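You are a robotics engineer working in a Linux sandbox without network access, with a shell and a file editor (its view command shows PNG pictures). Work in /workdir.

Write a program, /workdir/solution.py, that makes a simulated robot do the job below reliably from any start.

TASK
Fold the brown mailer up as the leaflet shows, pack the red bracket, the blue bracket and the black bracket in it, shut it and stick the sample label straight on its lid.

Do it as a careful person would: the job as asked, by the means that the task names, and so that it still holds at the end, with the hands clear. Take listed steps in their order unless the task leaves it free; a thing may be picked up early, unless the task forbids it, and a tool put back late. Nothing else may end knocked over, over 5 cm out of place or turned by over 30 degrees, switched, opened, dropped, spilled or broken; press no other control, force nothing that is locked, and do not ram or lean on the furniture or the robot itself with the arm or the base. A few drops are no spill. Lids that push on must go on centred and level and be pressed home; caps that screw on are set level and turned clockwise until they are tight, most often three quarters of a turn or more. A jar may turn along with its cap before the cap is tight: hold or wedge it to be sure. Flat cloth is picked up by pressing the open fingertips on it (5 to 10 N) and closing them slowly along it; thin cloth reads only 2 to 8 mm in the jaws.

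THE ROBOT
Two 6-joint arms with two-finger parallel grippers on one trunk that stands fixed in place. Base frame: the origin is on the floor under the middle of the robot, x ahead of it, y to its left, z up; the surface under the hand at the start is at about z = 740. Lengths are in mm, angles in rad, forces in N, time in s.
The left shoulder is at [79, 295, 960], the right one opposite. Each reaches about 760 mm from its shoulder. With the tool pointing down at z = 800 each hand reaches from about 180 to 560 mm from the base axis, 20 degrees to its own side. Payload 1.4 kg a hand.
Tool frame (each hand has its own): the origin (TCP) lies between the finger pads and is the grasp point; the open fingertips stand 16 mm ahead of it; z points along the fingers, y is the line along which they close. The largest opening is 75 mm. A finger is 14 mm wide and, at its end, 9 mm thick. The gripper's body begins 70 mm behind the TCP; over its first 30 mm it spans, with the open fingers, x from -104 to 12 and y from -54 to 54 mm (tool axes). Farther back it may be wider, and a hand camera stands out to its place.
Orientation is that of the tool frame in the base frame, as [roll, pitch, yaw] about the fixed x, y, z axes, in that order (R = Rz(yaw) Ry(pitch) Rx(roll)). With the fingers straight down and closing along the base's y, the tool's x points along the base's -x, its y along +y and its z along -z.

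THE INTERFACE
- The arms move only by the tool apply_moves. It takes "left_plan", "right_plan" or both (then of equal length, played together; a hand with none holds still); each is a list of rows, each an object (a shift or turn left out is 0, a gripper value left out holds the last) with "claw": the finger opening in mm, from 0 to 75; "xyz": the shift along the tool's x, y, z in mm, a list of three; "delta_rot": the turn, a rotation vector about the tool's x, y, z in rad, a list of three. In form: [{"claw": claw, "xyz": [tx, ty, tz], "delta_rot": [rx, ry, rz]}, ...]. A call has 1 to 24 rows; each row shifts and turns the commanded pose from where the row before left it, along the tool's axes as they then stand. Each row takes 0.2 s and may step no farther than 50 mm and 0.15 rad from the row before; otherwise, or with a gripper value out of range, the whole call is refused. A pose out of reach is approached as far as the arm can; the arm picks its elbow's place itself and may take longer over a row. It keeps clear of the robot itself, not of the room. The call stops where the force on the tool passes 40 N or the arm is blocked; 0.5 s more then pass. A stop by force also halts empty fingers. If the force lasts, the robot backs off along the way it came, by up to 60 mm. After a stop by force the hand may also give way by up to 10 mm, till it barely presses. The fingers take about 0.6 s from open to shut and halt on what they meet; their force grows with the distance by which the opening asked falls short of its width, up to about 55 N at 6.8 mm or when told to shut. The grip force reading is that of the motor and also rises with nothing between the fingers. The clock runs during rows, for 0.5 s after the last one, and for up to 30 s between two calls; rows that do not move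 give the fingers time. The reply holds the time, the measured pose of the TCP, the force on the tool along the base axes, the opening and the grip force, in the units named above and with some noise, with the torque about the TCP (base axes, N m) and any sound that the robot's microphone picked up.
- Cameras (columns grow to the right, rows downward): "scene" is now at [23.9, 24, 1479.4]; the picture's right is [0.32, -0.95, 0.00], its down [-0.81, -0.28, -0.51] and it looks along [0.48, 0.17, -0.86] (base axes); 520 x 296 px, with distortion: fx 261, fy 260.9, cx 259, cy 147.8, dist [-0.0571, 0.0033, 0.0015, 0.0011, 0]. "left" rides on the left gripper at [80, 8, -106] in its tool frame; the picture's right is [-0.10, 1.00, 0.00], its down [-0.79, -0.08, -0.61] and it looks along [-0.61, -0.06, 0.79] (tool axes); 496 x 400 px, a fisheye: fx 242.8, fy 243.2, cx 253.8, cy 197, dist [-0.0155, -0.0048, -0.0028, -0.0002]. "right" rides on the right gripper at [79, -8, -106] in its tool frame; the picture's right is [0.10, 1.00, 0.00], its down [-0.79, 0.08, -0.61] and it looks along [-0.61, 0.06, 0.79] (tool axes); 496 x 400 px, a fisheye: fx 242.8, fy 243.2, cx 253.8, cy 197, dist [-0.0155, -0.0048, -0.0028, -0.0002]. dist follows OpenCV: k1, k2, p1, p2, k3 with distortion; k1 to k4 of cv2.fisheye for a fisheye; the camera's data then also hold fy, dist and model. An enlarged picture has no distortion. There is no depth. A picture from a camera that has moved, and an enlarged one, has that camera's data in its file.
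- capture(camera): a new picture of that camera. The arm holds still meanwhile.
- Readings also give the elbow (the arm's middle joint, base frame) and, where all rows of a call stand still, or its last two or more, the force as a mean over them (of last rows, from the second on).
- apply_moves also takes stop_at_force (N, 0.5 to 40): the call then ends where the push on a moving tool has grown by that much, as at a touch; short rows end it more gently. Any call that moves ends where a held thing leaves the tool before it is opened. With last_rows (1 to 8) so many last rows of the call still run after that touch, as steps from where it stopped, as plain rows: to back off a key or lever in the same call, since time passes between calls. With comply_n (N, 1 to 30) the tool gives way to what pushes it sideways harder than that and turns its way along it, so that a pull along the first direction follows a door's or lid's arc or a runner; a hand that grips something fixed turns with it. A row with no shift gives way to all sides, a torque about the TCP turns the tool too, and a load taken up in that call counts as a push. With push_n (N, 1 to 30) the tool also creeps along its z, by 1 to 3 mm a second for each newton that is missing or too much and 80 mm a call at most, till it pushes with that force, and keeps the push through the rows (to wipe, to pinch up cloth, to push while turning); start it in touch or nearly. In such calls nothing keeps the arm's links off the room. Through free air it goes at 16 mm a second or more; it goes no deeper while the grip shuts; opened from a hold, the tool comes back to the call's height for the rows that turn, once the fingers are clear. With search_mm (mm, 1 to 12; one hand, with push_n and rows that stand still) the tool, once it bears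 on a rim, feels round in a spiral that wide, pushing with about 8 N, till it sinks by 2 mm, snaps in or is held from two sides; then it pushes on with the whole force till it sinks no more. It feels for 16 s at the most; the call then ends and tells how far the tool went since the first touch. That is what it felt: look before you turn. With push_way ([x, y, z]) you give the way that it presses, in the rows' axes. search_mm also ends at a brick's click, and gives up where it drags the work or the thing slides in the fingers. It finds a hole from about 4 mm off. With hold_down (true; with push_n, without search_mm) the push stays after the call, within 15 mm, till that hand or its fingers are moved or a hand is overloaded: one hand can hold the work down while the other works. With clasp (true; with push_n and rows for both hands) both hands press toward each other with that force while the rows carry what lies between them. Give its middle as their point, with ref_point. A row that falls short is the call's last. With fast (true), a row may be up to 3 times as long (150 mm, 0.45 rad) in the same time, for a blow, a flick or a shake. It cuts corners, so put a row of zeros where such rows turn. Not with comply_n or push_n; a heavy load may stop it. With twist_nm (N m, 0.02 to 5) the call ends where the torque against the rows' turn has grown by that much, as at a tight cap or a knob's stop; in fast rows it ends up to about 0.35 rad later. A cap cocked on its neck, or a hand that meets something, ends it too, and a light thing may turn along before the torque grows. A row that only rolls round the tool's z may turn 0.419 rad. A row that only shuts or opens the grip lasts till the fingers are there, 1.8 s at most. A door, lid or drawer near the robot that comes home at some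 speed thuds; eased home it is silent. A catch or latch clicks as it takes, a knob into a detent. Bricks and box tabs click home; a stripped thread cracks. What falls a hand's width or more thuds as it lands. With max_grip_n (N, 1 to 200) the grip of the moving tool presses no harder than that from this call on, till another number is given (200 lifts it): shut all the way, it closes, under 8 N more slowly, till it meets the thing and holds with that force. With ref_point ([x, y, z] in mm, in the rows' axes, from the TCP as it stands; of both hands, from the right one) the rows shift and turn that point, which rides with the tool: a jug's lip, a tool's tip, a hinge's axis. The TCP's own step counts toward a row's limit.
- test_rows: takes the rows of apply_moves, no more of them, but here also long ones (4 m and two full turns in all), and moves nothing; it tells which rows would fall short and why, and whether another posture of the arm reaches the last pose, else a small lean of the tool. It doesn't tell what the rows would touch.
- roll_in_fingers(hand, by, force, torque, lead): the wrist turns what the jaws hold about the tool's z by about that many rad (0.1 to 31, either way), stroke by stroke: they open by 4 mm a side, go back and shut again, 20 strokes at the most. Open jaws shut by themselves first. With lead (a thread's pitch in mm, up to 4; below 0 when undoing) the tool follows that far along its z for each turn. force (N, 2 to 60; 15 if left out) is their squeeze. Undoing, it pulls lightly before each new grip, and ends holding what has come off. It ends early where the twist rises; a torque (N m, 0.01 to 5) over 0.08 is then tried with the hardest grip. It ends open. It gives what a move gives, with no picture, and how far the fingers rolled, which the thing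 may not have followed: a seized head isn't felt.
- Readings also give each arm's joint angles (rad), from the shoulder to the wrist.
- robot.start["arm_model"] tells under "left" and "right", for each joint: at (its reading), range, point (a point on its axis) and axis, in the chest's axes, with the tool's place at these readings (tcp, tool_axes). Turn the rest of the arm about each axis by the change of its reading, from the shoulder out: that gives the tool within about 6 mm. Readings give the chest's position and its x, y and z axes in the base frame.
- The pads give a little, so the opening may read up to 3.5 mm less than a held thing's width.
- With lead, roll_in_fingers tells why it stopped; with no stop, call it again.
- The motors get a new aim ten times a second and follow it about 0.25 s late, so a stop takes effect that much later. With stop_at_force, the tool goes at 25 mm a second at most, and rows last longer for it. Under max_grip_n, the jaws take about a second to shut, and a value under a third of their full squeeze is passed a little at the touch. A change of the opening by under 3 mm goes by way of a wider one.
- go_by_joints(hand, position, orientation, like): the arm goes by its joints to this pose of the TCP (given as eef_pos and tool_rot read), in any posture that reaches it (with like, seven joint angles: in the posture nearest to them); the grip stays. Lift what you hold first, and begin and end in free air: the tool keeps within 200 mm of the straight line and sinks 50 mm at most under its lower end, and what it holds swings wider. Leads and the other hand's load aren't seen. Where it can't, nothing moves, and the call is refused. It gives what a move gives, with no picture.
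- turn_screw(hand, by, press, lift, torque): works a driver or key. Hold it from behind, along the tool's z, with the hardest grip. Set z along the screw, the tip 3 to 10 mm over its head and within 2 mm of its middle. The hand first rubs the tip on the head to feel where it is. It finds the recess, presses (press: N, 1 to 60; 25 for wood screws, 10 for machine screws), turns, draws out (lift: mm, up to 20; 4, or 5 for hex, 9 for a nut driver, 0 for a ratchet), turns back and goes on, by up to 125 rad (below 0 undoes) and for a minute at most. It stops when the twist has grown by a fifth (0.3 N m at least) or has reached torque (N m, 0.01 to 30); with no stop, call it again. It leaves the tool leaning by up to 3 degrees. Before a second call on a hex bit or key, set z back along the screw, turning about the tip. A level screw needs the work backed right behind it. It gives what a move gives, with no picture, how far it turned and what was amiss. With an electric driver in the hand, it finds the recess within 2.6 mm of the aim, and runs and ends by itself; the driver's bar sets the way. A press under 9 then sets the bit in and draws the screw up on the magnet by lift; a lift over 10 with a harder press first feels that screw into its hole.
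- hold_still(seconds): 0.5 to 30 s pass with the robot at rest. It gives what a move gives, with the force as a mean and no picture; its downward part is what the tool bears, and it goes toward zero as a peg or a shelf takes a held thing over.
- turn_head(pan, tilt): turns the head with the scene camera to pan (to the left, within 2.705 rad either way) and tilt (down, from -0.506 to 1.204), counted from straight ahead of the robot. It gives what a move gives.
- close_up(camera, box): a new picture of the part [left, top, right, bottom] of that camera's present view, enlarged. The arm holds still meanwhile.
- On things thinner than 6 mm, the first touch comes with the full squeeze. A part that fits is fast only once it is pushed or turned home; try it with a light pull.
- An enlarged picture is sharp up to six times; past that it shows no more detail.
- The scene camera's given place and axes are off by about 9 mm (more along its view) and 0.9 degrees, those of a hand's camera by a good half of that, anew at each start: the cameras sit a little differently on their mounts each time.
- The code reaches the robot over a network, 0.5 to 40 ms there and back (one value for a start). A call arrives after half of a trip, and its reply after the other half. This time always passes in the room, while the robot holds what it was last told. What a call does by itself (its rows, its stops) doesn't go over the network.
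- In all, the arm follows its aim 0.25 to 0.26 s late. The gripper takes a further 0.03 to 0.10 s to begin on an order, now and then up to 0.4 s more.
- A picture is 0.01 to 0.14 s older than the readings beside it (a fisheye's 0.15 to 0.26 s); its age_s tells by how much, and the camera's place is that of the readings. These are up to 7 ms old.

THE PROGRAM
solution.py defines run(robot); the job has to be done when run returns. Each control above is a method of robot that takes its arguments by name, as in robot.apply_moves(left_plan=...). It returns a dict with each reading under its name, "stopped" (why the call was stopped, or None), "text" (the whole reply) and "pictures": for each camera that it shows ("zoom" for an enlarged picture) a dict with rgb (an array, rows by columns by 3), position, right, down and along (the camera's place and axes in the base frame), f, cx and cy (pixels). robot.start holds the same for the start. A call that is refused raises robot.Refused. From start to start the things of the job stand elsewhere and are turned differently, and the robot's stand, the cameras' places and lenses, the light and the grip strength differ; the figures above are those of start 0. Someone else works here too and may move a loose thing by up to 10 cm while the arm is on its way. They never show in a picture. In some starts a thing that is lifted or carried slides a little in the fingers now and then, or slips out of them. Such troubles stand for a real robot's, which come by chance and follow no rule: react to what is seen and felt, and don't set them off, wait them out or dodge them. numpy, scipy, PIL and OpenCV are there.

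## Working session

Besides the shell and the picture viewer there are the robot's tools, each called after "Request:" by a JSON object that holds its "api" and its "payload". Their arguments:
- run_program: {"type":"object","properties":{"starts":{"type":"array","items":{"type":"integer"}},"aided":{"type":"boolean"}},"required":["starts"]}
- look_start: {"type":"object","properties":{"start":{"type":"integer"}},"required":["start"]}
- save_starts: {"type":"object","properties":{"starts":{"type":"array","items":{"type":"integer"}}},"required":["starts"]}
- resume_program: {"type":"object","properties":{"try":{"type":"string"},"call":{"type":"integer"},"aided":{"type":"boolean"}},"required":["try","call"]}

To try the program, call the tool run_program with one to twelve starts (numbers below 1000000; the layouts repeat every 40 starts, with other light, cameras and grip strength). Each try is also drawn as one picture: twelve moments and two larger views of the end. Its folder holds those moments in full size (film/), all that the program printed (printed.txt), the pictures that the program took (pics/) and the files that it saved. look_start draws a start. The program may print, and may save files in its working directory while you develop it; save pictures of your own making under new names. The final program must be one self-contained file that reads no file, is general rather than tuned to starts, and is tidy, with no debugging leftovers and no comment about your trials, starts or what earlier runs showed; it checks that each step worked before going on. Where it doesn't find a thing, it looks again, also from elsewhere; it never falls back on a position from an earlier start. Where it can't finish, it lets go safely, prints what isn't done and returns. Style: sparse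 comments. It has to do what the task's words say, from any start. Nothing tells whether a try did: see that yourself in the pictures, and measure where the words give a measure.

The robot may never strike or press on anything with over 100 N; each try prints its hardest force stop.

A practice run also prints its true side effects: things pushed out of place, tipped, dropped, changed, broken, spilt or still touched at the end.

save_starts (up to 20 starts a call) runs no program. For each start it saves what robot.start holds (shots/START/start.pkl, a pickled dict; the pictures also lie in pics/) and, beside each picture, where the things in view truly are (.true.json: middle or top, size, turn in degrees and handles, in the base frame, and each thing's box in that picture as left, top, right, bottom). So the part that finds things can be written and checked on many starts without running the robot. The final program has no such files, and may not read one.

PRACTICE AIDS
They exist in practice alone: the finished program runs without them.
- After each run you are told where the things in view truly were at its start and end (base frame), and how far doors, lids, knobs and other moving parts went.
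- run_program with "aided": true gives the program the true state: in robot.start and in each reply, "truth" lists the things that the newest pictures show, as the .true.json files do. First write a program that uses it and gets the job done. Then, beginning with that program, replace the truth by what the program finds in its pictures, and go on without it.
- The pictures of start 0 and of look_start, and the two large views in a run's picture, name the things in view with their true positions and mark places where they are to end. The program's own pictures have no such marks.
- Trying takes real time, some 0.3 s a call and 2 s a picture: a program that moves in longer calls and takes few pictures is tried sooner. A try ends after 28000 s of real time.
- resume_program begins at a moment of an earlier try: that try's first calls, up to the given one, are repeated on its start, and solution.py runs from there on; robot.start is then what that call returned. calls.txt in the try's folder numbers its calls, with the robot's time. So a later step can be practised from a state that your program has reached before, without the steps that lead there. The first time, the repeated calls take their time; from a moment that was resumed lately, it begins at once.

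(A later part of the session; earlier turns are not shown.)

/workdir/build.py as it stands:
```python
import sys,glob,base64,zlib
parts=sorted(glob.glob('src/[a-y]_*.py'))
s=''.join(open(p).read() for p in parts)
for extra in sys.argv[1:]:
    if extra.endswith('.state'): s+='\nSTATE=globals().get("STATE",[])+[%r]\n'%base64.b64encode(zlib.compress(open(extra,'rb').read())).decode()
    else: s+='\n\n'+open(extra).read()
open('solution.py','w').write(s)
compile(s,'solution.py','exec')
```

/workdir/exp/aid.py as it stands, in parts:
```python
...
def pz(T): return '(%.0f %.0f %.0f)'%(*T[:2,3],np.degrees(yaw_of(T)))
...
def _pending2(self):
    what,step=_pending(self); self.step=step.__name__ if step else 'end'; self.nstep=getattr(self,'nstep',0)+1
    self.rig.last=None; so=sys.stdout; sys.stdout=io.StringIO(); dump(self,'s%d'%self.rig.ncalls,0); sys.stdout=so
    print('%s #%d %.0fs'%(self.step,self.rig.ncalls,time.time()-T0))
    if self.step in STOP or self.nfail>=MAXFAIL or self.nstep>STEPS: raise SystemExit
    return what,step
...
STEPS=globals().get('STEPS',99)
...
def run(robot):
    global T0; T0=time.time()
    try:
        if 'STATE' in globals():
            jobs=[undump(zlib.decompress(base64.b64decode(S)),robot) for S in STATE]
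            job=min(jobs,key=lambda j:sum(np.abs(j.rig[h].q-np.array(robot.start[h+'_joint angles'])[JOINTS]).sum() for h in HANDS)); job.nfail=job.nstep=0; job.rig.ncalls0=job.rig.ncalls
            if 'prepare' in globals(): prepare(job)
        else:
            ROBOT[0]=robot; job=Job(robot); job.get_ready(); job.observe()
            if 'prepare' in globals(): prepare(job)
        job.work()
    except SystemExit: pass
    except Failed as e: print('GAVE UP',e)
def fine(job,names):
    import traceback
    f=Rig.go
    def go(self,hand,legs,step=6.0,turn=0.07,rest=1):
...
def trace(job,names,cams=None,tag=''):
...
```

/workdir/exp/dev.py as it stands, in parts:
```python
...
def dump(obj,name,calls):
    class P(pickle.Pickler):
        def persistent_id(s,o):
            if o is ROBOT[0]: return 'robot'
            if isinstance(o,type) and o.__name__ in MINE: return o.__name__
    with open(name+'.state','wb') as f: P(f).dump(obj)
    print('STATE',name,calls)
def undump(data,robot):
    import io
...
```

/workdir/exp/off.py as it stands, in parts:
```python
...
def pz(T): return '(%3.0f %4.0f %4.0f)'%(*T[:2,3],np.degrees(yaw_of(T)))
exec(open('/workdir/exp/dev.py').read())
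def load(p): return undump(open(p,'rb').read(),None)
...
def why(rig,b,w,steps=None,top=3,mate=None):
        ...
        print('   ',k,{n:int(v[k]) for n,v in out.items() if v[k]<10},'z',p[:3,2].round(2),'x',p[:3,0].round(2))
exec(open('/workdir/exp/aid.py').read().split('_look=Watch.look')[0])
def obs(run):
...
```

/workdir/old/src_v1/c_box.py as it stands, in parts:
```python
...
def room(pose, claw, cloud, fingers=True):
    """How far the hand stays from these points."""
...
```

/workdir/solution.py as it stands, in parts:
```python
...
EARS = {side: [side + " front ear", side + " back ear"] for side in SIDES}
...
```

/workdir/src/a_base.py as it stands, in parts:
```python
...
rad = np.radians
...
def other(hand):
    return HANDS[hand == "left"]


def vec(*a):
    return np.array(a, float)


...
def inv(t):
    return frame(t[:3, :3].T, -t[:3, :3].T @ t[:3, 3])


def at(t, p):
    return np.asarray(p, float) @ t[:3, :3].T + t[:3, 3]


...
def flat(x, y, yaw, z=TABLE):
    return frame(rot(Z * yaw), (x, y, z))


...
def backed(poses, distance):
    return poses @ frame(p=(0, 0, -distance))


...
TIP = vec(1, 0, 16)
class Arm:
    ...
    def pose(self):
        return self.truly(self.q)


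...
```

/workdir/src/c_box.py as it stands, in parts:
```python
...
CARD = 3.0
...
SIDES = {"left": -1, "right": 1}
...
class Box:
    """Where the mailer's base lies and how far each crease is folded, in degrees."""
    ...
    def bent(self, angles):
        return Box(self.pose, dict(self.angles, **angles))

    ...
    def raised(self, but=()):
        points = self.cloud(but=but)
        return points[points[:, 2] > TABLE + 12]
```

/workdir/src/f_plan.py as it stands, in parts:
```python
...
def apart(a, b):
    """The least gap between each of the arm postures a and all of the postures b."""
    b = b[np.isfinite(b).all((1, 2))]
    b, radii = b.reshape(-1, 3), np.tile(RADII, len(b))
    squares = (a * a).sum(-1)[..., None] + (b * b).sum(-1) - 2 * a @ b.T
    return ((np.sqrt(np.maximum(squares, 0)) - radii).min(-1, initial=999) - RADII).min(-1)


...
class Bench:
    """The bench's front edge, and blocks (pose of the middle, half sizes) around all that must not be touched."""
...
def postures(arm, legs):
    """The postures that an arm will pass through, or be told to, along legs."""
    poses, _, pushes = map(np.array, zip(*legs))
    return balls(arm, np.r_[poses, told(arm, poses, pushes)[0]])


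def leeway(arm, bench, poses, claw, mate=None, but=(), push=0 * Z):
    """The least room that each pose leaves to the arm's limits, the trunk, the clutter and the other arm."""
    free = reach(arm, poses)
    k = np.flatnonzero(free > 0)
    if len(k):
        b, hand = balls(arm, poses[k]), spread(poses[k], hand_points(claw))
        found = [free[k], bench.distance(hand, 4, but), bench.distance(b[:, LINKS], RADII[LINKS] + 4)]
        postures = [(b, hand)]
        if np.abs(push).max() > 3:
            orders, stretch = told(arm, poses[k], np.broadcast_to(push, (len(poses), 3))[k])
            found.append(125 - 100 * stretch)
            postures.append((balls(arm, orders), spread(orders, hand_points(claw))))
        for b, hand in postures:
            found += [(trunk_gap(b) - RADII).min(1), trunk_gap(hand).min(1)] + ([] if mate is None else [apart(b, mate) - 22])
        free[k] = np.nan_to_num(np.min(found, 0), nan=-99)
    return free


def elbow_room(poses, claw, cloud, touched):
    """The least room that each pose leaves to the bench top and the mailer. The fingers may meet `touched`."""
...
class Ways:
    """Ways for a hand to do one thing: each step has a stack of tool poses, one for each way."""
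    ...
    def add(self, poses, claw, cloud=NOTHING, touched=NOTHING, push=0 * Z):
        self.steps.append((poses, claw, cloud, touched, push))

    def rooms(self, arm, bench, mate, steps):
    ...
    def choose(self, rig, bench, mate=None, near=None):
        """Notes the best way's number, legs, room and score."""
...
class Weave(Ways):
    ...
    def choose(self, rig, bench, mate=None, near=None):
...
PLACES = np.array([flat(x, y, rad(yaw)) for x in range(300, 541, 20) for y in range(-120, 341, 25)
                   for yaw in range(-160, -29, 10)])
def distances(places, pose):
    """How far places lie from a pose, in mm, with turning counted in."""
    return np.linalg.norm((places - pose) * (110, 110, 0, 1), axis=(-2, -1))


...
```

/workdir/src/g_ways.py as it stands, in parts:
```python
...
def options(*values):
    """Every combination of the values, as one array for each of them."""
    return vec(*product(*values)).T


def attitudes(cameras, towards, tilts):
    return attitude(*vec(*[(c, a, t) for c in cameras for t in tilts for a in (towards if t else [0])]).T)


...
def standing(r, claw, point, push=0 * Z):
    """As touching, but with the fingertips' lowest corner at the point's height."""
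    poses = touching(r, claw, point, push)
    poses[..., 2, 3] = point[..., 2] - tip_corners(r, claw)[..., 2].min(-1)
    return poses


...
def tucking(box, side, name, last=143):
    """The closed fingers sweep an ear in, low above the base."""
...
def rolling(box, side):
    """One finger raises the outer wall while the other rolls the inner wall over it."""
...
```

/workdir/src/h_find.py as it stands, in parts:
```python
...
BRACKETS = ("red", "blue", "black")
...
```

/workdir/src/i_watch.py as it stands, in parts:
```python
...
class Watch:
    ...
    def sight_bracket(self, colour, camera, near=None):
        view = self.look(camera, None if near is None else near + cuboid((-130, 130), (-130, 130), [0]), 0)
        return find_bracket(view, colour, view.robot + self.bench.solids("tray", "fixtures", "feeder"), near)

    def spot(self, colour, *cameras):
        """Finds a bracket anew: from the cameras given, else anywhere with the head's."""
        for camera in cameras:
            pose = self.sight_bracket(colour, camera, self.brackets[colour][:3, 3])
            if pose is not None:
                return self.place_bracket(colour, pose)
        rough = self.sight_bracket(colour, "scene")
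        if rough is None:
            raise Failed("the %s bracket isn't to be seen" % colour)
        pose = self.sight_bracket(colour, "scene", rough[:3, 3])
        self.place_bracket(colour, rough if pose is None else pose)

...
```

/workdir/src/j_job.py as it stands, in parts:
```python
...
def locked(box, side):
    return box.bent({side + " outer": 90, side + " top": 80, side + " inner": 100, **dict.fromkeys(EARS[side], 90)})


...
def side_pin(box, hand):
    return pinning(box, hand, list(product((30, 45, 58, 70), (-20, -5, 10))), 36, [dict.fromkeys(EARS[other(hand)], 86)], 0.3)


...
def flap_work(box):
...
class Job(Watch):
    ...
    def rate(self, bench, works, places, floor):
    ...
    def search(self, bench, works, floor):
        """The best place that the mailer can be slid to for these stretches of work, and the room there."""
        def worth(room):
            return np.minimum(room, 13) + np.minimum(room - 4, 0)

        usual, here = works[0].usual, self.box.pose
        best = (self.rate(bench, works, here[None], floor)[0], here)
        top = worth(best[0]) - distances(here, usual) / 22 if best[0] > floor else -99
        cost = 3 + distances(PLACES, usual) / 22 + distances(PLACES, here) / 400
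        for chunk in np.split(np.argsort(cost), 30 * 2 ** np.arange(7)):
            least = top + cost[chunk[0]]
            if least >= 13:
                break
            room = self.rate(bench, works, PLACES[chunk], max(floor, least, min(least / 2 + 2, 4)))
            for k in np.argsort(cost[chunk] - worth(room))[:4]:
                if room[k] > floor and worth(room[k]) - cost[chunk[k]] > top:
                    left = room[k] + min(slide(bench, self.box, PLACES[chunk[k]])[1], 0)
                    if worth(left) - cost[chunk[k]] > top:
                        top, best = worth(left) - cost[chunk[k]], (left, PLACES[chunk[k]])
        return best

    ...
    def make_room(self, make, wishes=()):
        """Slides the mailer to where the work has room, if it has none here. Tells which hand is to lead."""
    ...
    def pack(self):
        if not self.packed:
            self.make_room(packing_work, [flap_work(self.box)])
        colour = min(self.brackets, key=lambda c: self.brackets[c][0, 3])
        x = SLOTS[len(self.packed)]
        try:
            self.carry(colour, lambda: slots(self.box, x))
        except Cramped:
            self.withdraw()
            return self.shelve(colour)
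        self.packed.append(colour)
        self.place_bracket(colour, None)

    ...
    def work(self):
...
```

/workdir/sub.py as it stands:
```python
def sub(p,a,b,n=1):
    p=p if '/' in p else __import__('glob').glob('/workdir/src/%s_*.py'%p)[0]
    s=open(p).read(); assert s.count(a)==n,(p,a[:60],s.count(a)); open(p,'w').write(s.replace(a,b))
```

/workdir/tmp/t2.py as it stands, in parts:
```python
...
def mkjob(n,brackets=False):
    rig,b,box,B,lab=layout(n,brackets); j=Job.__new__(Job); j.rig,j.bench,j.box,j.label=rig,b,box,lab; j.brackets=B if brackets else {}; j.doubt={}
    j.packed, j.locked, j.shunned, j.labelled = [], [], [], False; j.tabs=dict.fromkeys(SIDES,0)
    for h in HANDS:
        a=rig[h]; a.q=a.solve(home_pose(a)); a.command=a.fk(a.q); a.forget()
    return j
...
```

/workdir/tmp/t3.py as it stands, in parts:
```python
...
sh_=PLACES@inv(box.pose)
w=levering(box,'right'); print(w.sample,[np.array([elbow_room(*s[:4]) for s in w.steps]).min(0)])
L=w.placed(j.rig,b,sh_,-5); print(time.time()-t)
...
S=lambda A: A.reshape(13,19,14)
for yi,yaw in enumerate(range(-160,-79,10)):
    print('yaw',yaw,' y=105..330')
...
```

```bash
cd /workdir && cat > tmp/ed.py <<'E'
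from sub import sub
sub('g','(90, 17, 0, 0), (112, 14, 0, 0), (126, 9, 0, 0))','(90, 21, 0, 0), (112, 17, 0, 0), (126, 10, 0, 0))')
sub('g','((115, 11, -18, 0), (100, 10, -14, 0), (86, 7, -10, 0))','((115, 14, -18, 0), (100, 14, -14, 0), (86, 10, -10, 0))')
sub('g','''    slant, = options((18, 25, 32))
    ways = Ways(side, np.abs(slant - 25) / 3)
''','''    slant, = options((22, 25, 28, 32))
    ways = Ways(side, np.abs(slant - 28) / 3)
''')
E
python3 tmp/ed.py; sed -i 's/print(w.sample,\[np.array(\[elbow_room(\*s\[:4\]) for s in w.steps\]).min(0)\])/print(w.sample,np.array([elbow_room(*s[:4]) for s in w.steps]).T.round())/' tmp/t3.py; OMP_NUM_THREADS=1 python3 tmp/t3.py | cut -c1-130
```

```text
[array([3])] [[54. 32. 19. 25. 30. 22.  9. -6.  6. 30. 45. 30. 37. 25. 11. 30.]
 [50. 29. 23. 31. 37. 29. 15. -1. 11. 35. 47. 36. 43. 32. 18. 40.]
 [47. 27. 26. 37. 44. 36. 20.  4. 16. 39. 48. 41. 50. 39. 26. 50.]
 [42. 23. 30. 45. 55. 46. 28. 11. 23. 42. 50. 49. 58. 49. 36. 63.]]
0.2566087245941162
1.9848806858062744 48 [ 10.38   7.81   7.15   6.6    6.17   5.63   4.82   4.18   0.77  -5.09  -9.8  -18.72 -28.57]
yaw -160  y=105..330
yaw -150  y=105..330
   480   .   1   6   6   6   6   6   6   1   .  |    .  32  31  38  41  47  47  49  50   .
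yaw -140  y=105..330
   460   .   .   4   4   4   4   4   4   4   4  |    .   .  39  41  44  50  51  53  56  56
   480   .   3  14  24  24  24  24  24  24  14  |    .  29  35  34  36  39  44  48  47  48
yaw -130  y=105..330
   440   .   .   5   7   7   7   7   7   7   7  |    .   .  46  46  51  55  57  57  57  57
   460   0   8  16  20  21  22  23  23  24  25  |   28  34  37  42  41  42  46  51  52  52
   480  12  19  27  30  31  32  33  34  35  36  |   20  27  31  34  39  39  41  42  43  44
yaw -120  y=105..330
   420   .   .   8  13  14  14  15  15  15  15  |    .   .  51  53  59  60  59  59  58  58
   440   .   3  16  21  22  22  23  24  25  22  |    .  42  41  48  51  51  54  56  57  57
   460   0  12  24  33  34  35  36  27  17   5  |   26  32  39  40  43  45  43  45  47  49
   480   4  12  19  25  27  24  17   8   .   .  |   21  26  27  34  36  37  42  40   .   .
yaw -110  y=105..330
   380   .   .   .   5  11  11  11  12  12   9  |    .   .   .  66  69  69  70  71  71  70
   400   .   .   0   9  12  14  14  11   3   .  |    .   .  57  62  64  66  64  63  62   .
yaw -100  y=105..330
yaw -90  y=105..330
yaw -80  y=105..330
(440, 185, -130) 7.2077133761256675 3 9.001201629638672 [[-0.1, -0.99, 0.0], [-0.99, 0.1, 0.0], [0.0, 0.0, -1.0], [-29.9, 25.32, 4
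(360, 255, -110) 1.126773171890875 2 9.001201629638672 [[-0.1, -0.99, 0.0], [-0.99, 0.1, 0.0], [0.0, 0.0, -1.0], [-29.9, 25.32, 43
(340, 280, -100) 2.8165095771718285 2 9.001201629638672 [[-0.1, -0.99, 0.0], [-0.99, 0.1, 0.0], [0.0, 0.0, -1.0], [-29.9, 25.32, 4
(480, 230, -140) 11.269583069387863 3 9.326871871948242 [[-0.1, -0.99, 0.03], [-0.96, 0.1, 0.24], [-0.24, 0.0, -0.97], [-26.03, 26
```

```bash
cd /workdir && cat > tmp/ed.py <<'E'
from sub import sub
sub('g','(90, 21, 0, 0), (112, 17, 0, 0), (126, 10, 0, 0))','(90, 20, 0, 0), (110, 18, 0, 0), (125, 16, 0, 0))')
sub('g','((135, 5, -10, 1), (142, 2, -22, 2), (149, 0, -32, 3), (132, 6, -20, 0))','((135, 8, -10, 1), (142, 3, -22, 2), (149, 0, -32, 3), (130, 11, -20, 0))')
E
python3 tmp/ed.py; sed -i 's/range(-160,-79,10)):/range(-160,-79,10)):\n    if yaw<-120: continue/' tmp/t3.py;  OMP_NUM_THREADS=1 python3 tmp/t3.py | cut -c1-130
```

```text
[array([3, 1, 2])] [[54. 32. 19. 25. 30. 21. 11.  4. 13. 32. 45. 41. 37. 25. 11. 30.]
 [50. 29. 23. 31. 37. 28. 17.  9. 17. 37. 47. 47. 43. 32. 18. 40.]
 [47. 27. 26. 37. 44. 35. 23. 14. 22. 40. 48. 52. 50. 39. 26. 50.]
 [42. 23. 30. 45. 55. 44. 31. 20. 29. 43. 50. 59. 58. 49. 36. 63.]]
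0.5945417881011963
2.4786438941955566 48 [ 10.55   8.05   7.33   6.83   6.37   6.06   5.44   4.7    4.08   2.31  -4.03 -12.92 -24.17]
yaw -120  y=105..330
   420   .   .   7   7   7   7   7   7   7   7  |    .   .  53  59  57  59  61  64  62  64
   440   .   3  13  14  15  16  16  17  18  18  |    .  43  46  51  54  55  57  57  55  52
   460   .  11  23  24  25  26  27  27  23  21  |    .  34  39  42  42  48  50  48  46  46
   480   4  15  27  34  35  36  35  33  22  10  |   23  29  31  34  35  40  41  44  44  42
yaw -110  y=105..330
   380   .   .   .   4   5   5   5   5   5   5  |    .   .   .  63  67  65  63  61  64  66
   400   .   .   .   9  10  11  11  11   6   7  |    .   .   .  58  63  63  61  60  62  64
   420   .   .   2  13  14  15  16  15  12   0  |    .   .  49  51  59  61  59  58  60  62
   440   .   .   8  18  20  19  12   4   .   .  |    .   .  47  48  50  55  57  57   .   .
yaw -100  y=105..330
   360   .   .   .   .   .   .   0   1   .   .  |    .   .   .   .  72  70  71  68   .   .
yaw -90  y=105..330
yaw -80  y=105..330
(440, 185, -130) 0.03782803678970481 2 9.087078094482422 [[-0.1, -0.99, 0.0], [-0.99, 0.1, 0.0], [0.0, 0.0, -1.0], [-29.9, 25.32, 
(360, 255, -110) -6.346305951655381 1 9.087078094482422 [[-0.1, -0.99, 0.0], [-0.99, 0.1, 0.0], [0.0, 0.0, -1.0], [-29.9, 25.32, 4
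(340, 280, -100) -0.32649137980953924 2 9.087078094482422 [[-0.1, -0.99, 0.0], [-0.99, 0.1, 0.0], [0.0, 0.0, -1.0], [-29.9, 25.32,
(480, 230, -140) 17.488706674079452 3 9.349357604980469 [[-0.1, -0.99, 0.03], [-0.96, 0.1, 0.24], [-0.24, 0.0, -0.97], [-26.03, 26
```

```bash
cd /workdir && cat > tmp/ed.py <<'E'
from sub import sub
sub('g','(90, 20, 0, 0), (110, 18, 0, 0), (125, 16, 0, 0))','(90, 17, 0, 0), (110, 15, 0, 0), (124, 12, 0, 0))')
sub('g','((135, 8, -10, 1), (142, 3, -22, 2), (149, 0, -32, 3), (130, 11, -20, 0))','((135, 6, -10, 1), (142, 2, -22, 2), (149, 0, -32, 3), (130, 8, -20, 0))')
sub('j','flat(440, 185, rad(-130))','flat(450, 190, rad(-128))')
sub('f','own >= min(own.max() - 4, 5)))','own >= min(own.max() - 4, 4)))')
E
python3 tmp/ed.py;  OMP_NUM_THREADS=1 python3 tmp/t3.py | cut -c1-130
cat > exp/dry.py <<'E'
"dry run with ideal physics"
exec(open('/workdir/tmp/t2.py').read().split("if __name__")[0])
import traceback
class Refused(Exception): pass
def dry(n,angles=None,pose=None,locked_=(),packed=False):
    j=mkjob(n,not packed); rig=j.rig; rig.robot=types.SimpleNamespace(Refused=Refused)
    if angles: j.box=Box(pose if pose is not None else j.box.pose,angles)
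    for s in locked_: j.locked.append(s); j.box=locked(j.box,s)
    if packed: j.packed=list(BRACKETS)
    def play(rows,restore=True):
        for h,(p,c) in rows[-1].items():
            a=rig[h]; a.command=p; a.claw=c; a.q=a.want; a.width=max(c,3); a.squeeze=9
        if any(f.name=='roll' for f in traceback.extract_stack()): rig.clicks+=0.2
    rig.play=play; rig.call=lambda *a,**k: None
    j.observe=lambda hand=None: None; j.spot=lambda *a: None; j.spot_label=lambda *a: None
    ap=j.approach
    def approach(make,mate=None,look=None):
        t=time.time(); w=ap(make,mate,look); print('   %s/%s %s room %.0f %.0fs'%(*[f.name for f in traceback.extract_stack()[-3:-1]],w.hand,w.room,time.time()-t),flush=True); return w
    j.approach=approach; fp=j.find_place
    def find_place(works,wishes=()):
        t=time.time(); p=fp(works,wishes); print('   place',pz(p),'%.0f'%j.rate(j.bench,works,p[None],-12)[0],['%.0f'%j.rate(j.bench,[w],p[None],-12)[0] for w in wishes],'%.0fs'%(time.time()-t)); return p
    j.find_place=find_place; pe=j.pending
    def pending():
        w,s=pe(); print(w,pz(j.box.pose),flush=True); return w,s
    j.pending=pending
    return j
if __name__=='__main__':
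    j=dry(int(sys.argv[1])); j.work()
E
(OMP_NUM_THREADS=1 timeout 420 python3 exp/dry.py 6 > tmp/o1.txt 2>&1 & OMP_NUM_THREADS=1 timeout 420 python3 exp/dry.py 16 > tmp/o2.txt 2>&1; wait); cat tmp/o1.txt tmp/o2.txt
```

```text
[array([2, 3])] [[54. 32. 19. 25. 30. 16.  6. -2.  8. 30. 45. 34. 37. 25. 11. 30.]
 [50. 29. 23. 31. 37. 23. 12.  3. 13. 35. 47. 39. 43. 32. 18. 40.]
 [47. 27. 26. 37. 44. 31. 18.  8. 18. 39. 48. 45. 50. 39. 26. 50.]
 [42. 23. 30. 45. 55. 40. 27. 15. 25. 42. 50. 52. 58. 49. 36. 63.]]
0.27953004837036133
1.5587704181671143 48 [ 10.44   7.89   7.18   6.65   6.21   5.69   4.93   4.22   0.77  -5.09  -9.8  -19.38 -28.57]
yaw -120  y=105..330
   400   .   .   .   0   0   0   0   0   0   0  |    .   .  58  64  63  64  64  64  67  66
   420   .   .   9  17  17  17  17  17  17  17  |    .   .  51  55  56  60  60  63  60  61
   440   .   4  17  23  24  25  26  27  28  22  |    .  40  40  48  51  52  54  56  55  54
   460   0  12  24  35  36  37  36  33  30  18  |   26  31  34  39  43  46  48  46  45  48
   480   5  16  28  41  45  40  32  23  12   1  |   21  26  27  30  30  34  40  42  42  42
yaw -110  y=105..330
   360   .   .   .   .   0   0   0   0   0   0  |    .   .   .   .  73  74  75  76  76  75
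   380   .   .   .   5  14  15  15  15  15   9  |    .   .   .  65  69  67  68  69  69  68
   400   .   .   .   9  13  14  14  15  16   7  |    .   .   .  57  63  66  65  65  65  64
   420   .   .   4  16  20  21  19  10   0   .  |    .   .  48  55  59  60  62  61  60   .
   440   .   .   .   .   .   0   .   .   .   .  |    .   .   .   .   .  51   .   .   .   .
yaw -100  y=105..330
   340   .   .   .   .   2   5   5   4   .   .  |    .   .   .   .  75  74  75  76   .   .
yaw -90  y=105..330
yaw -80  y=105..330
(440, 185, -130) 7.1551103809492815 2 9.033058166503906 [[-0.1, -0.99, 0.0], [-0.99, 0.1, 0.0], [0.0, 0.0, -1.0], [-29.9, 25.32, 4
(360, 255, -110) 0.37001567472216834 2 9.033058166503906 [[-0.1, -0.99, 0.0], [-0.99, 0.1, 0.0], [0.0, 0.0, -1.0], [-29.9, 25.32, 
(340, 280, -100) 4.152105042289349 2 9.033058166503906 [[-0.1, -0.99, 0.0], [-0.99, 0.1, 0.0], [0.0, 0.0, -1.0], [-29.9, 25.32, 43
(480, 230, -140) 15.138222529644054 3 9.345771789550781 [[-0.1, -0.99, 0.03], [-0.96, 0.1, 0.24], [-0.24, 0.0, -0.97], [-26.03, 26
raise the front wall (451 53 -86)
   lift_front/pry_front left room 48 0s
raise the front wall (451 53 -86)
   lift_front/pry_front left room 26 0s
raise the front wall (451 53 -86)
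   place (480 180 -140) 14 ['14'] 2s
   lift_front/haul left room 9 1s
set the front wall upright (480 180 -140)
   place (440 180 -130) 22 [] 1s
   make_room/haul left room 32 1s
   set_front/pin right room 11 1s
   work/set_front left room 10 2s
set the back wall upright (440 180 -130)
   place (420 230 -120) 17 [] 1s
   make_room/haul left room 25 0s
   set_back/take_ear left room 25 0s
   set_back/take_ear right room 15 0s
   work/set_back left room 9 0s
close the sides (420 230 -120)
   place (420 105 -90) 21 ['21', '14'] 17s
   make_room/haul left room 25 0s
   fold_side/pin right room 11 2s
   fold_side/tuck_ear left room 11 3s
   fold_side/tuck_ear left room 4 3s
   fold_side/curl left room 22 0s
   fold_side/lift left room 53 0s
   fold_side/roll left room 26 0s
close the sides (420 105 -90)
   place (420 105 -90) 14 [] 4s
   fold_side/pin left room -2 2s
   fold_side/tuck_ear right room 10 4s
   fold_side/tuck_ear right room 2 3s
   fold_side/curl right room 22 0s
   fold_side/lift right room 49 0s
   fold_side/roll right room 1 0s
pack the brackets (420 105 -90)
   place (420 -45 -100) 39 ['13'] 2s
   make_room/haul left room 38 1s
   pack/carry right room 6 1s
pack the brackets (420 -45 -100)
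   pack/carry right room 8 1s
pack the brackets (420 -45 -100)
   pack/carry right room 7 1s
fold the wings and the tuck (420 -45 -100)
   place (380 -120 -100) 15 ['21', '33'] 11s
   make_room/haul left room 38 0s
   work/fold_flaps left room 20 0s
   fold_wing/bend right room 17 0s
   fold_flaps/fold_wing right room 14 0s
   fold_flaps/bend left room 15 0s
   fold_wing/bend left room 11 0s
   fold_flaps/fold_wing left room 4 0s
shut the lid (380 -120 -100)
   place (380 -20 -90) 28 ['38'] 4s
   make_room/haul left room 33 1s
   work/shut left room 9 2s
   work/shut right room 15 1s
stick the label on (375 -20 -90)
   work/stick right room 5 0s
   work/stick left room 24 0s
   work/stick left room 35 1s
None (375 -20 -90)
raise the front wall (478 246 -131)
   lift_front/pry_front left room 48 0s
raise the front wall (478 246 -131)
   lift_front/pry_front left room 27 0s
raise the front wall (478 246 -131)
   place (440 255 -120) 24 ['15'] 2s
   lift_front/haul left room 21 0s
set the front wall upright (440 255 -120)
   place (440 255 -120) 24 [] 1s
   set_front/pin right room 11 0s
   work/set_front left room 9 2s
set the back wall upright (440 255 -120)
   place (440 255 -120) 15 [] 0s
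   set_back/take_ear left room 24 0s
   set_back/take_ear right room 15 0s
   work/set_back left room 9 0s
close the sides (440 255 -120)
   place (420 205 -100) 15 ['-83', '15'] 18s
   make_room/haul left room 25 0s
   fold_side/pin left room 8 2s
   fold_side/tuck_ear right room 8 3s
   fold_side/tuck_ear right room -2 2s
   fold_side/curl right room 22 0s
   fold_side/lift right room 39 0s
   fold_side/roll right room 21 0s
close the sides (420 205 -100)
   place (420 105 -90) 17 [] 6s
   make_room/haul left room 38 0s
   fold_side/pin right room 0 3s
   fold_side/tuck_ear left room 11 3s
   fold_side/tuck_ear left room 4 4s
   fold_side/curl left room 22 0s
   fold_side/lift left room 53 0s
   fold_side/roll left room 6 0s
pack the brackets (420 105 -90)
   place (420 80 -90) 23 ['8'] 3s
   make_room/haul left room 38 0s
   pack/carry left room 7 1s
pack the brackets (420 80 -90)
   pack/carry right room 17 1s
pack the brackets (420 80 -90)
   pack/carry right room 4 1s
fold the wings and the tuck (420 80 -90)
   place (420 -45 -100) 13 ['23', '28'] 5s
   make_room/haul left room 38 0s
   work/fold_flaps left room 20 0s
   fold_wing/bend right room 18 0s
   fold_flaps/fold_wing right room 21 0s
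   fold_flaps/bend left room 15 0s
   fold_wing/bend left room 10 0s
   fold_flaps/fold_wing left room 11 0s
shut the lid (420 -45 -100)
   place (420 -45 -100) 23 ['28'] 2s
   work/shut right room 10 2s
   work/shut left room 34 1s
stick the label on (415 -44 -100)
   work/stick right room 8 0s
   work/stick left room 23 0s
   work/stick left room 31 1s
None (415 -44 -100)
```

```bash
cd /workdir && cat > tmp/t4.py <<'E'
exec(open('/workdir/tmp/t2.py').read().split("if __name__")[0])
j=mkjob(6); j.bench=b=Bench(); rig=j.rig
for P in [(420,105,-90),(420,205,-100)]:
  for side in SIDES:
    box=j.box=locked(Box(flat(P[0],P[1],rad(P[2])),{'front':83,'back':83}),other(side)); print(P,side)
    m=j.postures(rolling(box,side)); w=side_pin(box,other(side)); j.choose([w],m); T=inv(box.pose)@w.legs[1][0]; print('  pin',w.room.round(),at(T,TIP).round(),T[:3,2],T[:3,0],len(w.steps[0][0]))
    why(rig,b,w,mate=m,top=2)
    for ears in ({},{side+' front ear':82}):
        bx=box.bent(ears); name=EARS[side][len(ears)]; t=tucking(bx,side,name); mate=postures(rig[other(side)],[(w.legs[1][0],0,-17*Z)]); t.choose(rig,b,mate)
        print('  ',name,t.room.round(),[int(t.rooms(rig[side],b,mate,[(l[0][None],*s[1:])])[0]) for l,s in zip(t.legs,t.steps)],[int(elbow_room(l[0][None],*s[1:4])[0]) for l,s in zip(t.legs,t.steps)])
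E
OMP_NUM_THREADS=1 python3 tmp/t4.py
```

```text
(420, 105, -90) left
  pin 2.0 [30. 10.  7.] [-0.56  0.   -0.83] [ 0.83 -0.   -0.56] 1572
   reachable 721 of 1572
    249 {'own': 1, 'mate': 4} z [ 0.    0.56 -0.83] x [-0.   -0.83 -0.56]
    51 {'own': 0, 'mate': 1} z [ 0.    0.56 -0.83] x [-0.   -0.83 -0.56]
   left front ear 11.0 [25, 16, 11, 13, 17, 17, 16, 15, 12] [25, 16, 11, 13, 17, 17, 16, 15, 12]
   left back ear 3.0 [21, 17, 11, 13, 14, 11, 7, 6, 3] [21, 17, 11, 13, 14, 11, 7, 6, 3]
(420, 105, -90) right
  pin -2.0 [-45.  -5.   7.] [ 0.56  0.   -0.83] [-0.83  0.   -0.56] 1572
   reachable 798 of 1572
    427 {'own': -2, 'mate': 1} z [ 0.   -0.56 -0.83] x [-0.    0.83 -0.56]
    6 {'own': -2, 'mate': 0} z [ 0.   -0.67 -0.74] x [-0.    0.74 -0.67]
   right front ear 9.0 [13, 15, 9, 9, 10, 11, 16, 15, 12] [27, 16, 9, 9, 10, 11, 16, 15, 12]
   right back ear 2.0 [26, 17, 11, 13, 14, 11, 6, 4, 1] [26, 17, 11, 13, 14, 11, 6, 4, 1]
(420, 205, -100) left
  pin 2.0 [30. 10.  7.] [-0.56  0.   -0.83] [ 0.83 -0.   -0.56] 1572
   reachable 417 of 1572
    58 {'own': 2, 'mate': 8} z [-0.05  0.56 -0.83] x [ 0.07 -0.83 -0.56]
    249 {'own': 1, 'mate': 4} z [ 0.1   0.55 -0.83] x [-0.14 -0.82 -0.56]
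   left front ear 11.0 [21, 16, 11, 13, 17, 17, 16, 15, 12] [21, 16, 11, 13, 17, 17, 16, 15, 12]
   left back ear 3.0 [14, 12, 6, 10, 12, 11, 7, 6, 3] [21, 12, 6, 10, 12, 11, 7, 6, 3]
(420, 205, -100) right
  pin -4.0 [-70. -20.   8.] [ 0.67 -0.   -0.74] [0.74 0.   0.67] 1572
   reachable 767 of 1572
    1102 {'own': -4} z [-0.12 -0.66 -0.74] x [-0.13 -0.73  0.67]
    1101 {'own': -4} z [-0.1  -0.55 -0.83] x [-0.14 -0.82  0.56]
   right front ear 8.0 [29, 11, 7, 10, 10, 13, 12, 11, 10] [29, 11, 8, 10, 10, 13, 12, 11, 10]
   right back ear -1.0 [26, 17, 11, 13, 10, 14, 7, 5, 0] [26, 17, 11, 13, 10, 14, 7, 5, 0]
```

```bash
cd /workdir && cat > tmp/t4.py <<'E'
exec(open('/workdir/tmp/t2.py').read().split("if __name__")[0])
j=mkjob(6); j.bench=b=Bench(); rig=j.rig
def pin2(box,hand,claw):
    s=SIDES[hand]; r=attitudes(range(0,360,15),90+s*90+vec(-75,-50,-25,0,25,50,75),(14,22,30,38))
    poses=np.concatenate([standing(r,claw,vec(s*x,y,CARD)) for x in (20,35,50) for y in (-20,0,20)])
    w=Ways(hand); cloud=np.r_[box.raised(),box.bent(dict.fromkeys(EARS[other(hand)],86)).raised()]
    w.add(box.pose@backed(poses,40),claw,cloud); w.add(box.pose@poses,claw,cloud,push=-14*Z); return w
for P in [(420,105,-90),(420,205,-100)]:
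  for side in SIDES:
    box=j.box=locked(Box(flat(P[0],P[1],rad(P[2])),{'front':83,'back':83}),other(side)); print(P,side)
    m=j.postures(rolling(box,side)); w=pin2(box,other(side),0); f=w.rooms(rig[w.hand],b,m,w.steps)
    for k in np.argsort(-f)[:4]: T=inv(box.pose)@w.steps[1][0][k]; print('  pin',f[k].round(),at(T,TIP).round(),T[:3,2],T[:3,0])
E
OMP_NUM_THREADS=1 python3 tmp/t4.py
```

```text
(420, 105, -90) left
  pin 2.0 [ 20. -20.   7.] [-0.62  0.   -0.79] [ 0.79  0.   -0.62]
  pin 2.0 [20.  0.  7.] [-0.62  0.   -0.79] [ 0.79  0.   -0.62]
  pin 1.0 [35. 20.  8.] [-0.56  0.26 -0.79] [ 0.78 -0.17 -0.61]
  pin 0.0 [ 35. -20.   8.] [-0.56  0.26 -0.79] [ 0.78 -0.17 -0.61]
(420, 105, -90) right
  pin -1.0 [-35.   0.   7.] [ 0.62  0.   -0.79] [-0.79  0.   -0.62]
  pin -1.0 [-35.  -0.   9.] [ 0.32  0.38 -0.87] [ 0.07 -0.92 -0.38]
  pin -1.0 [-35. -20.   9.] [ 0.32  0.38 -0.87] [ 0.07 -0.92 -0.38]
  pin -2.0 [-35. -20.   7.] [ 0.34  0.16 -0.93] [ 0.03 -0.99 -0.16]
(420, 205, -100) left
  pin 2.0 [ 35. -20.   8.] [-0.5   0.   -0.87] [ 0.84  0.26 -0.48]
  pin 2.0 [35. -0.  8.] [-0.5   0.   -0.87] [ 0.84  0.26 -0.48]
  pin 2.0 [ 35. -20.   7.] [-0.24  0.29 -0.93] [-0.29 -0.93 -0.21]
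  pin 2.0 [20. -0.  7.] [-0.62  0.   -0.79] [ 0.79  0.   -0.62]
(420, 205, -100) right
  pin -5.0 [-35. -20.   9.] [ 0.45  0.21 -0.87] [ 0.05 -0.98 -0.21]
  pin -5.0 [-35.  -0.   9.] [ 0.56  0.26 -0.79] [-0.53 -0.62 -0.58]
  pin -5.0 [-35. -20.  10.] [ 0.62  0.   -0.79] [-0.68 -0.5  -0.53]
  pin -6.0 [-35. -20.   7.] [ 0.34  0.16 -0.93] [ 0.27 -0.96 -0.07]
```

```bash
cd /workdir && cat > tmp/ed.py <<'E'
from sub import sub
sub('f','[apart(b, mate) - 22])','[0.7 * apart(b, mate) - 10])')
sub('j','''        top = worth(best[0]) - distances(here, usual) / 22 if best[0] > floor else -99
        cost = 3 + distances(PLACES, usual) / 22 + distances(PLACES, here) / 400
''','''        top = worth(best[0]) - oddness(here) if best[0] > floor else -99
        cost = 4 + oddness(PLACES) + distances(PLACES, here) / 400
''')
sub('j','''        usual, here = works[0].usual, self.box.pose
''','''        def oddness(places):
            return np.hypot(distances(places, works[0].usual), 60) / 18

        here = self.box.pose
''')
sub('exp/dev.py',"    print('STATE',name,calls)\n",'')
sub('exp/aid.py',"so=sys.stdout; sys.stdout=io.StringIO(); dump(self,'s%d'%self.rig.ncalls,0); sys.stdout=so","dump(self,'s%d'%self.rig.ncalls,0)")
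sub('exp/aid.py',"    global T0; T0=time.time()\n","    global T0,print; T0=time.time()\n    import builtins; print=lambda *a,**k: builtins.print(*a,**dict(dict(file=open('log.txt','a')),**k))\n")
sub('exp/aid.py',"    except Failed as e: print('GAVE UP',e)\n","    except Failed as e: print('GAVE UP',e)\n    except Exception:\n        import traceback; print(traceback.format_exc())\n")
sub('w' if 0 else 'i','''        rough = self.sight_bracket(colour, "scene")
        if rough is None:
            raise''','''        rough = self.sight_bracket(colour, "scene")
        if rough is None and cameras:
            return
        if rough is None:
            raise''')
sub('j','''        if not self.packed:
            self.make_room(packing_work, [flap_work(self.box)])
''','''        if not self.packed:
            self.make_room(packing_work, [flap_work(self.box)])
        for colour in list(self.brackets):
            self.spot(colour, "scene")
''')
E
python3 tmp/ed.py; cat > tmp/cfg.py <<'E'
STOP=(); MAXFAIL=3; STEPS=26; SEEN=('seat',); WATCHED=[s+' '+p for s in SIDES for p in ('outer','top','inner')]
def prepare(job): trace(job,('haul','set_front','set_back','close_side','pack','fold_flaps','shut','stick'))
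E
python3 build.py exp/dev.py tmp/cfg.py exp/aid.py; (for i in $(seq 1 20); do sleep 60; top -bn1 | sed -n '3p;8,10p'; done > tmp/top.txt 2>&1 &)
```

```text
(no output)
```

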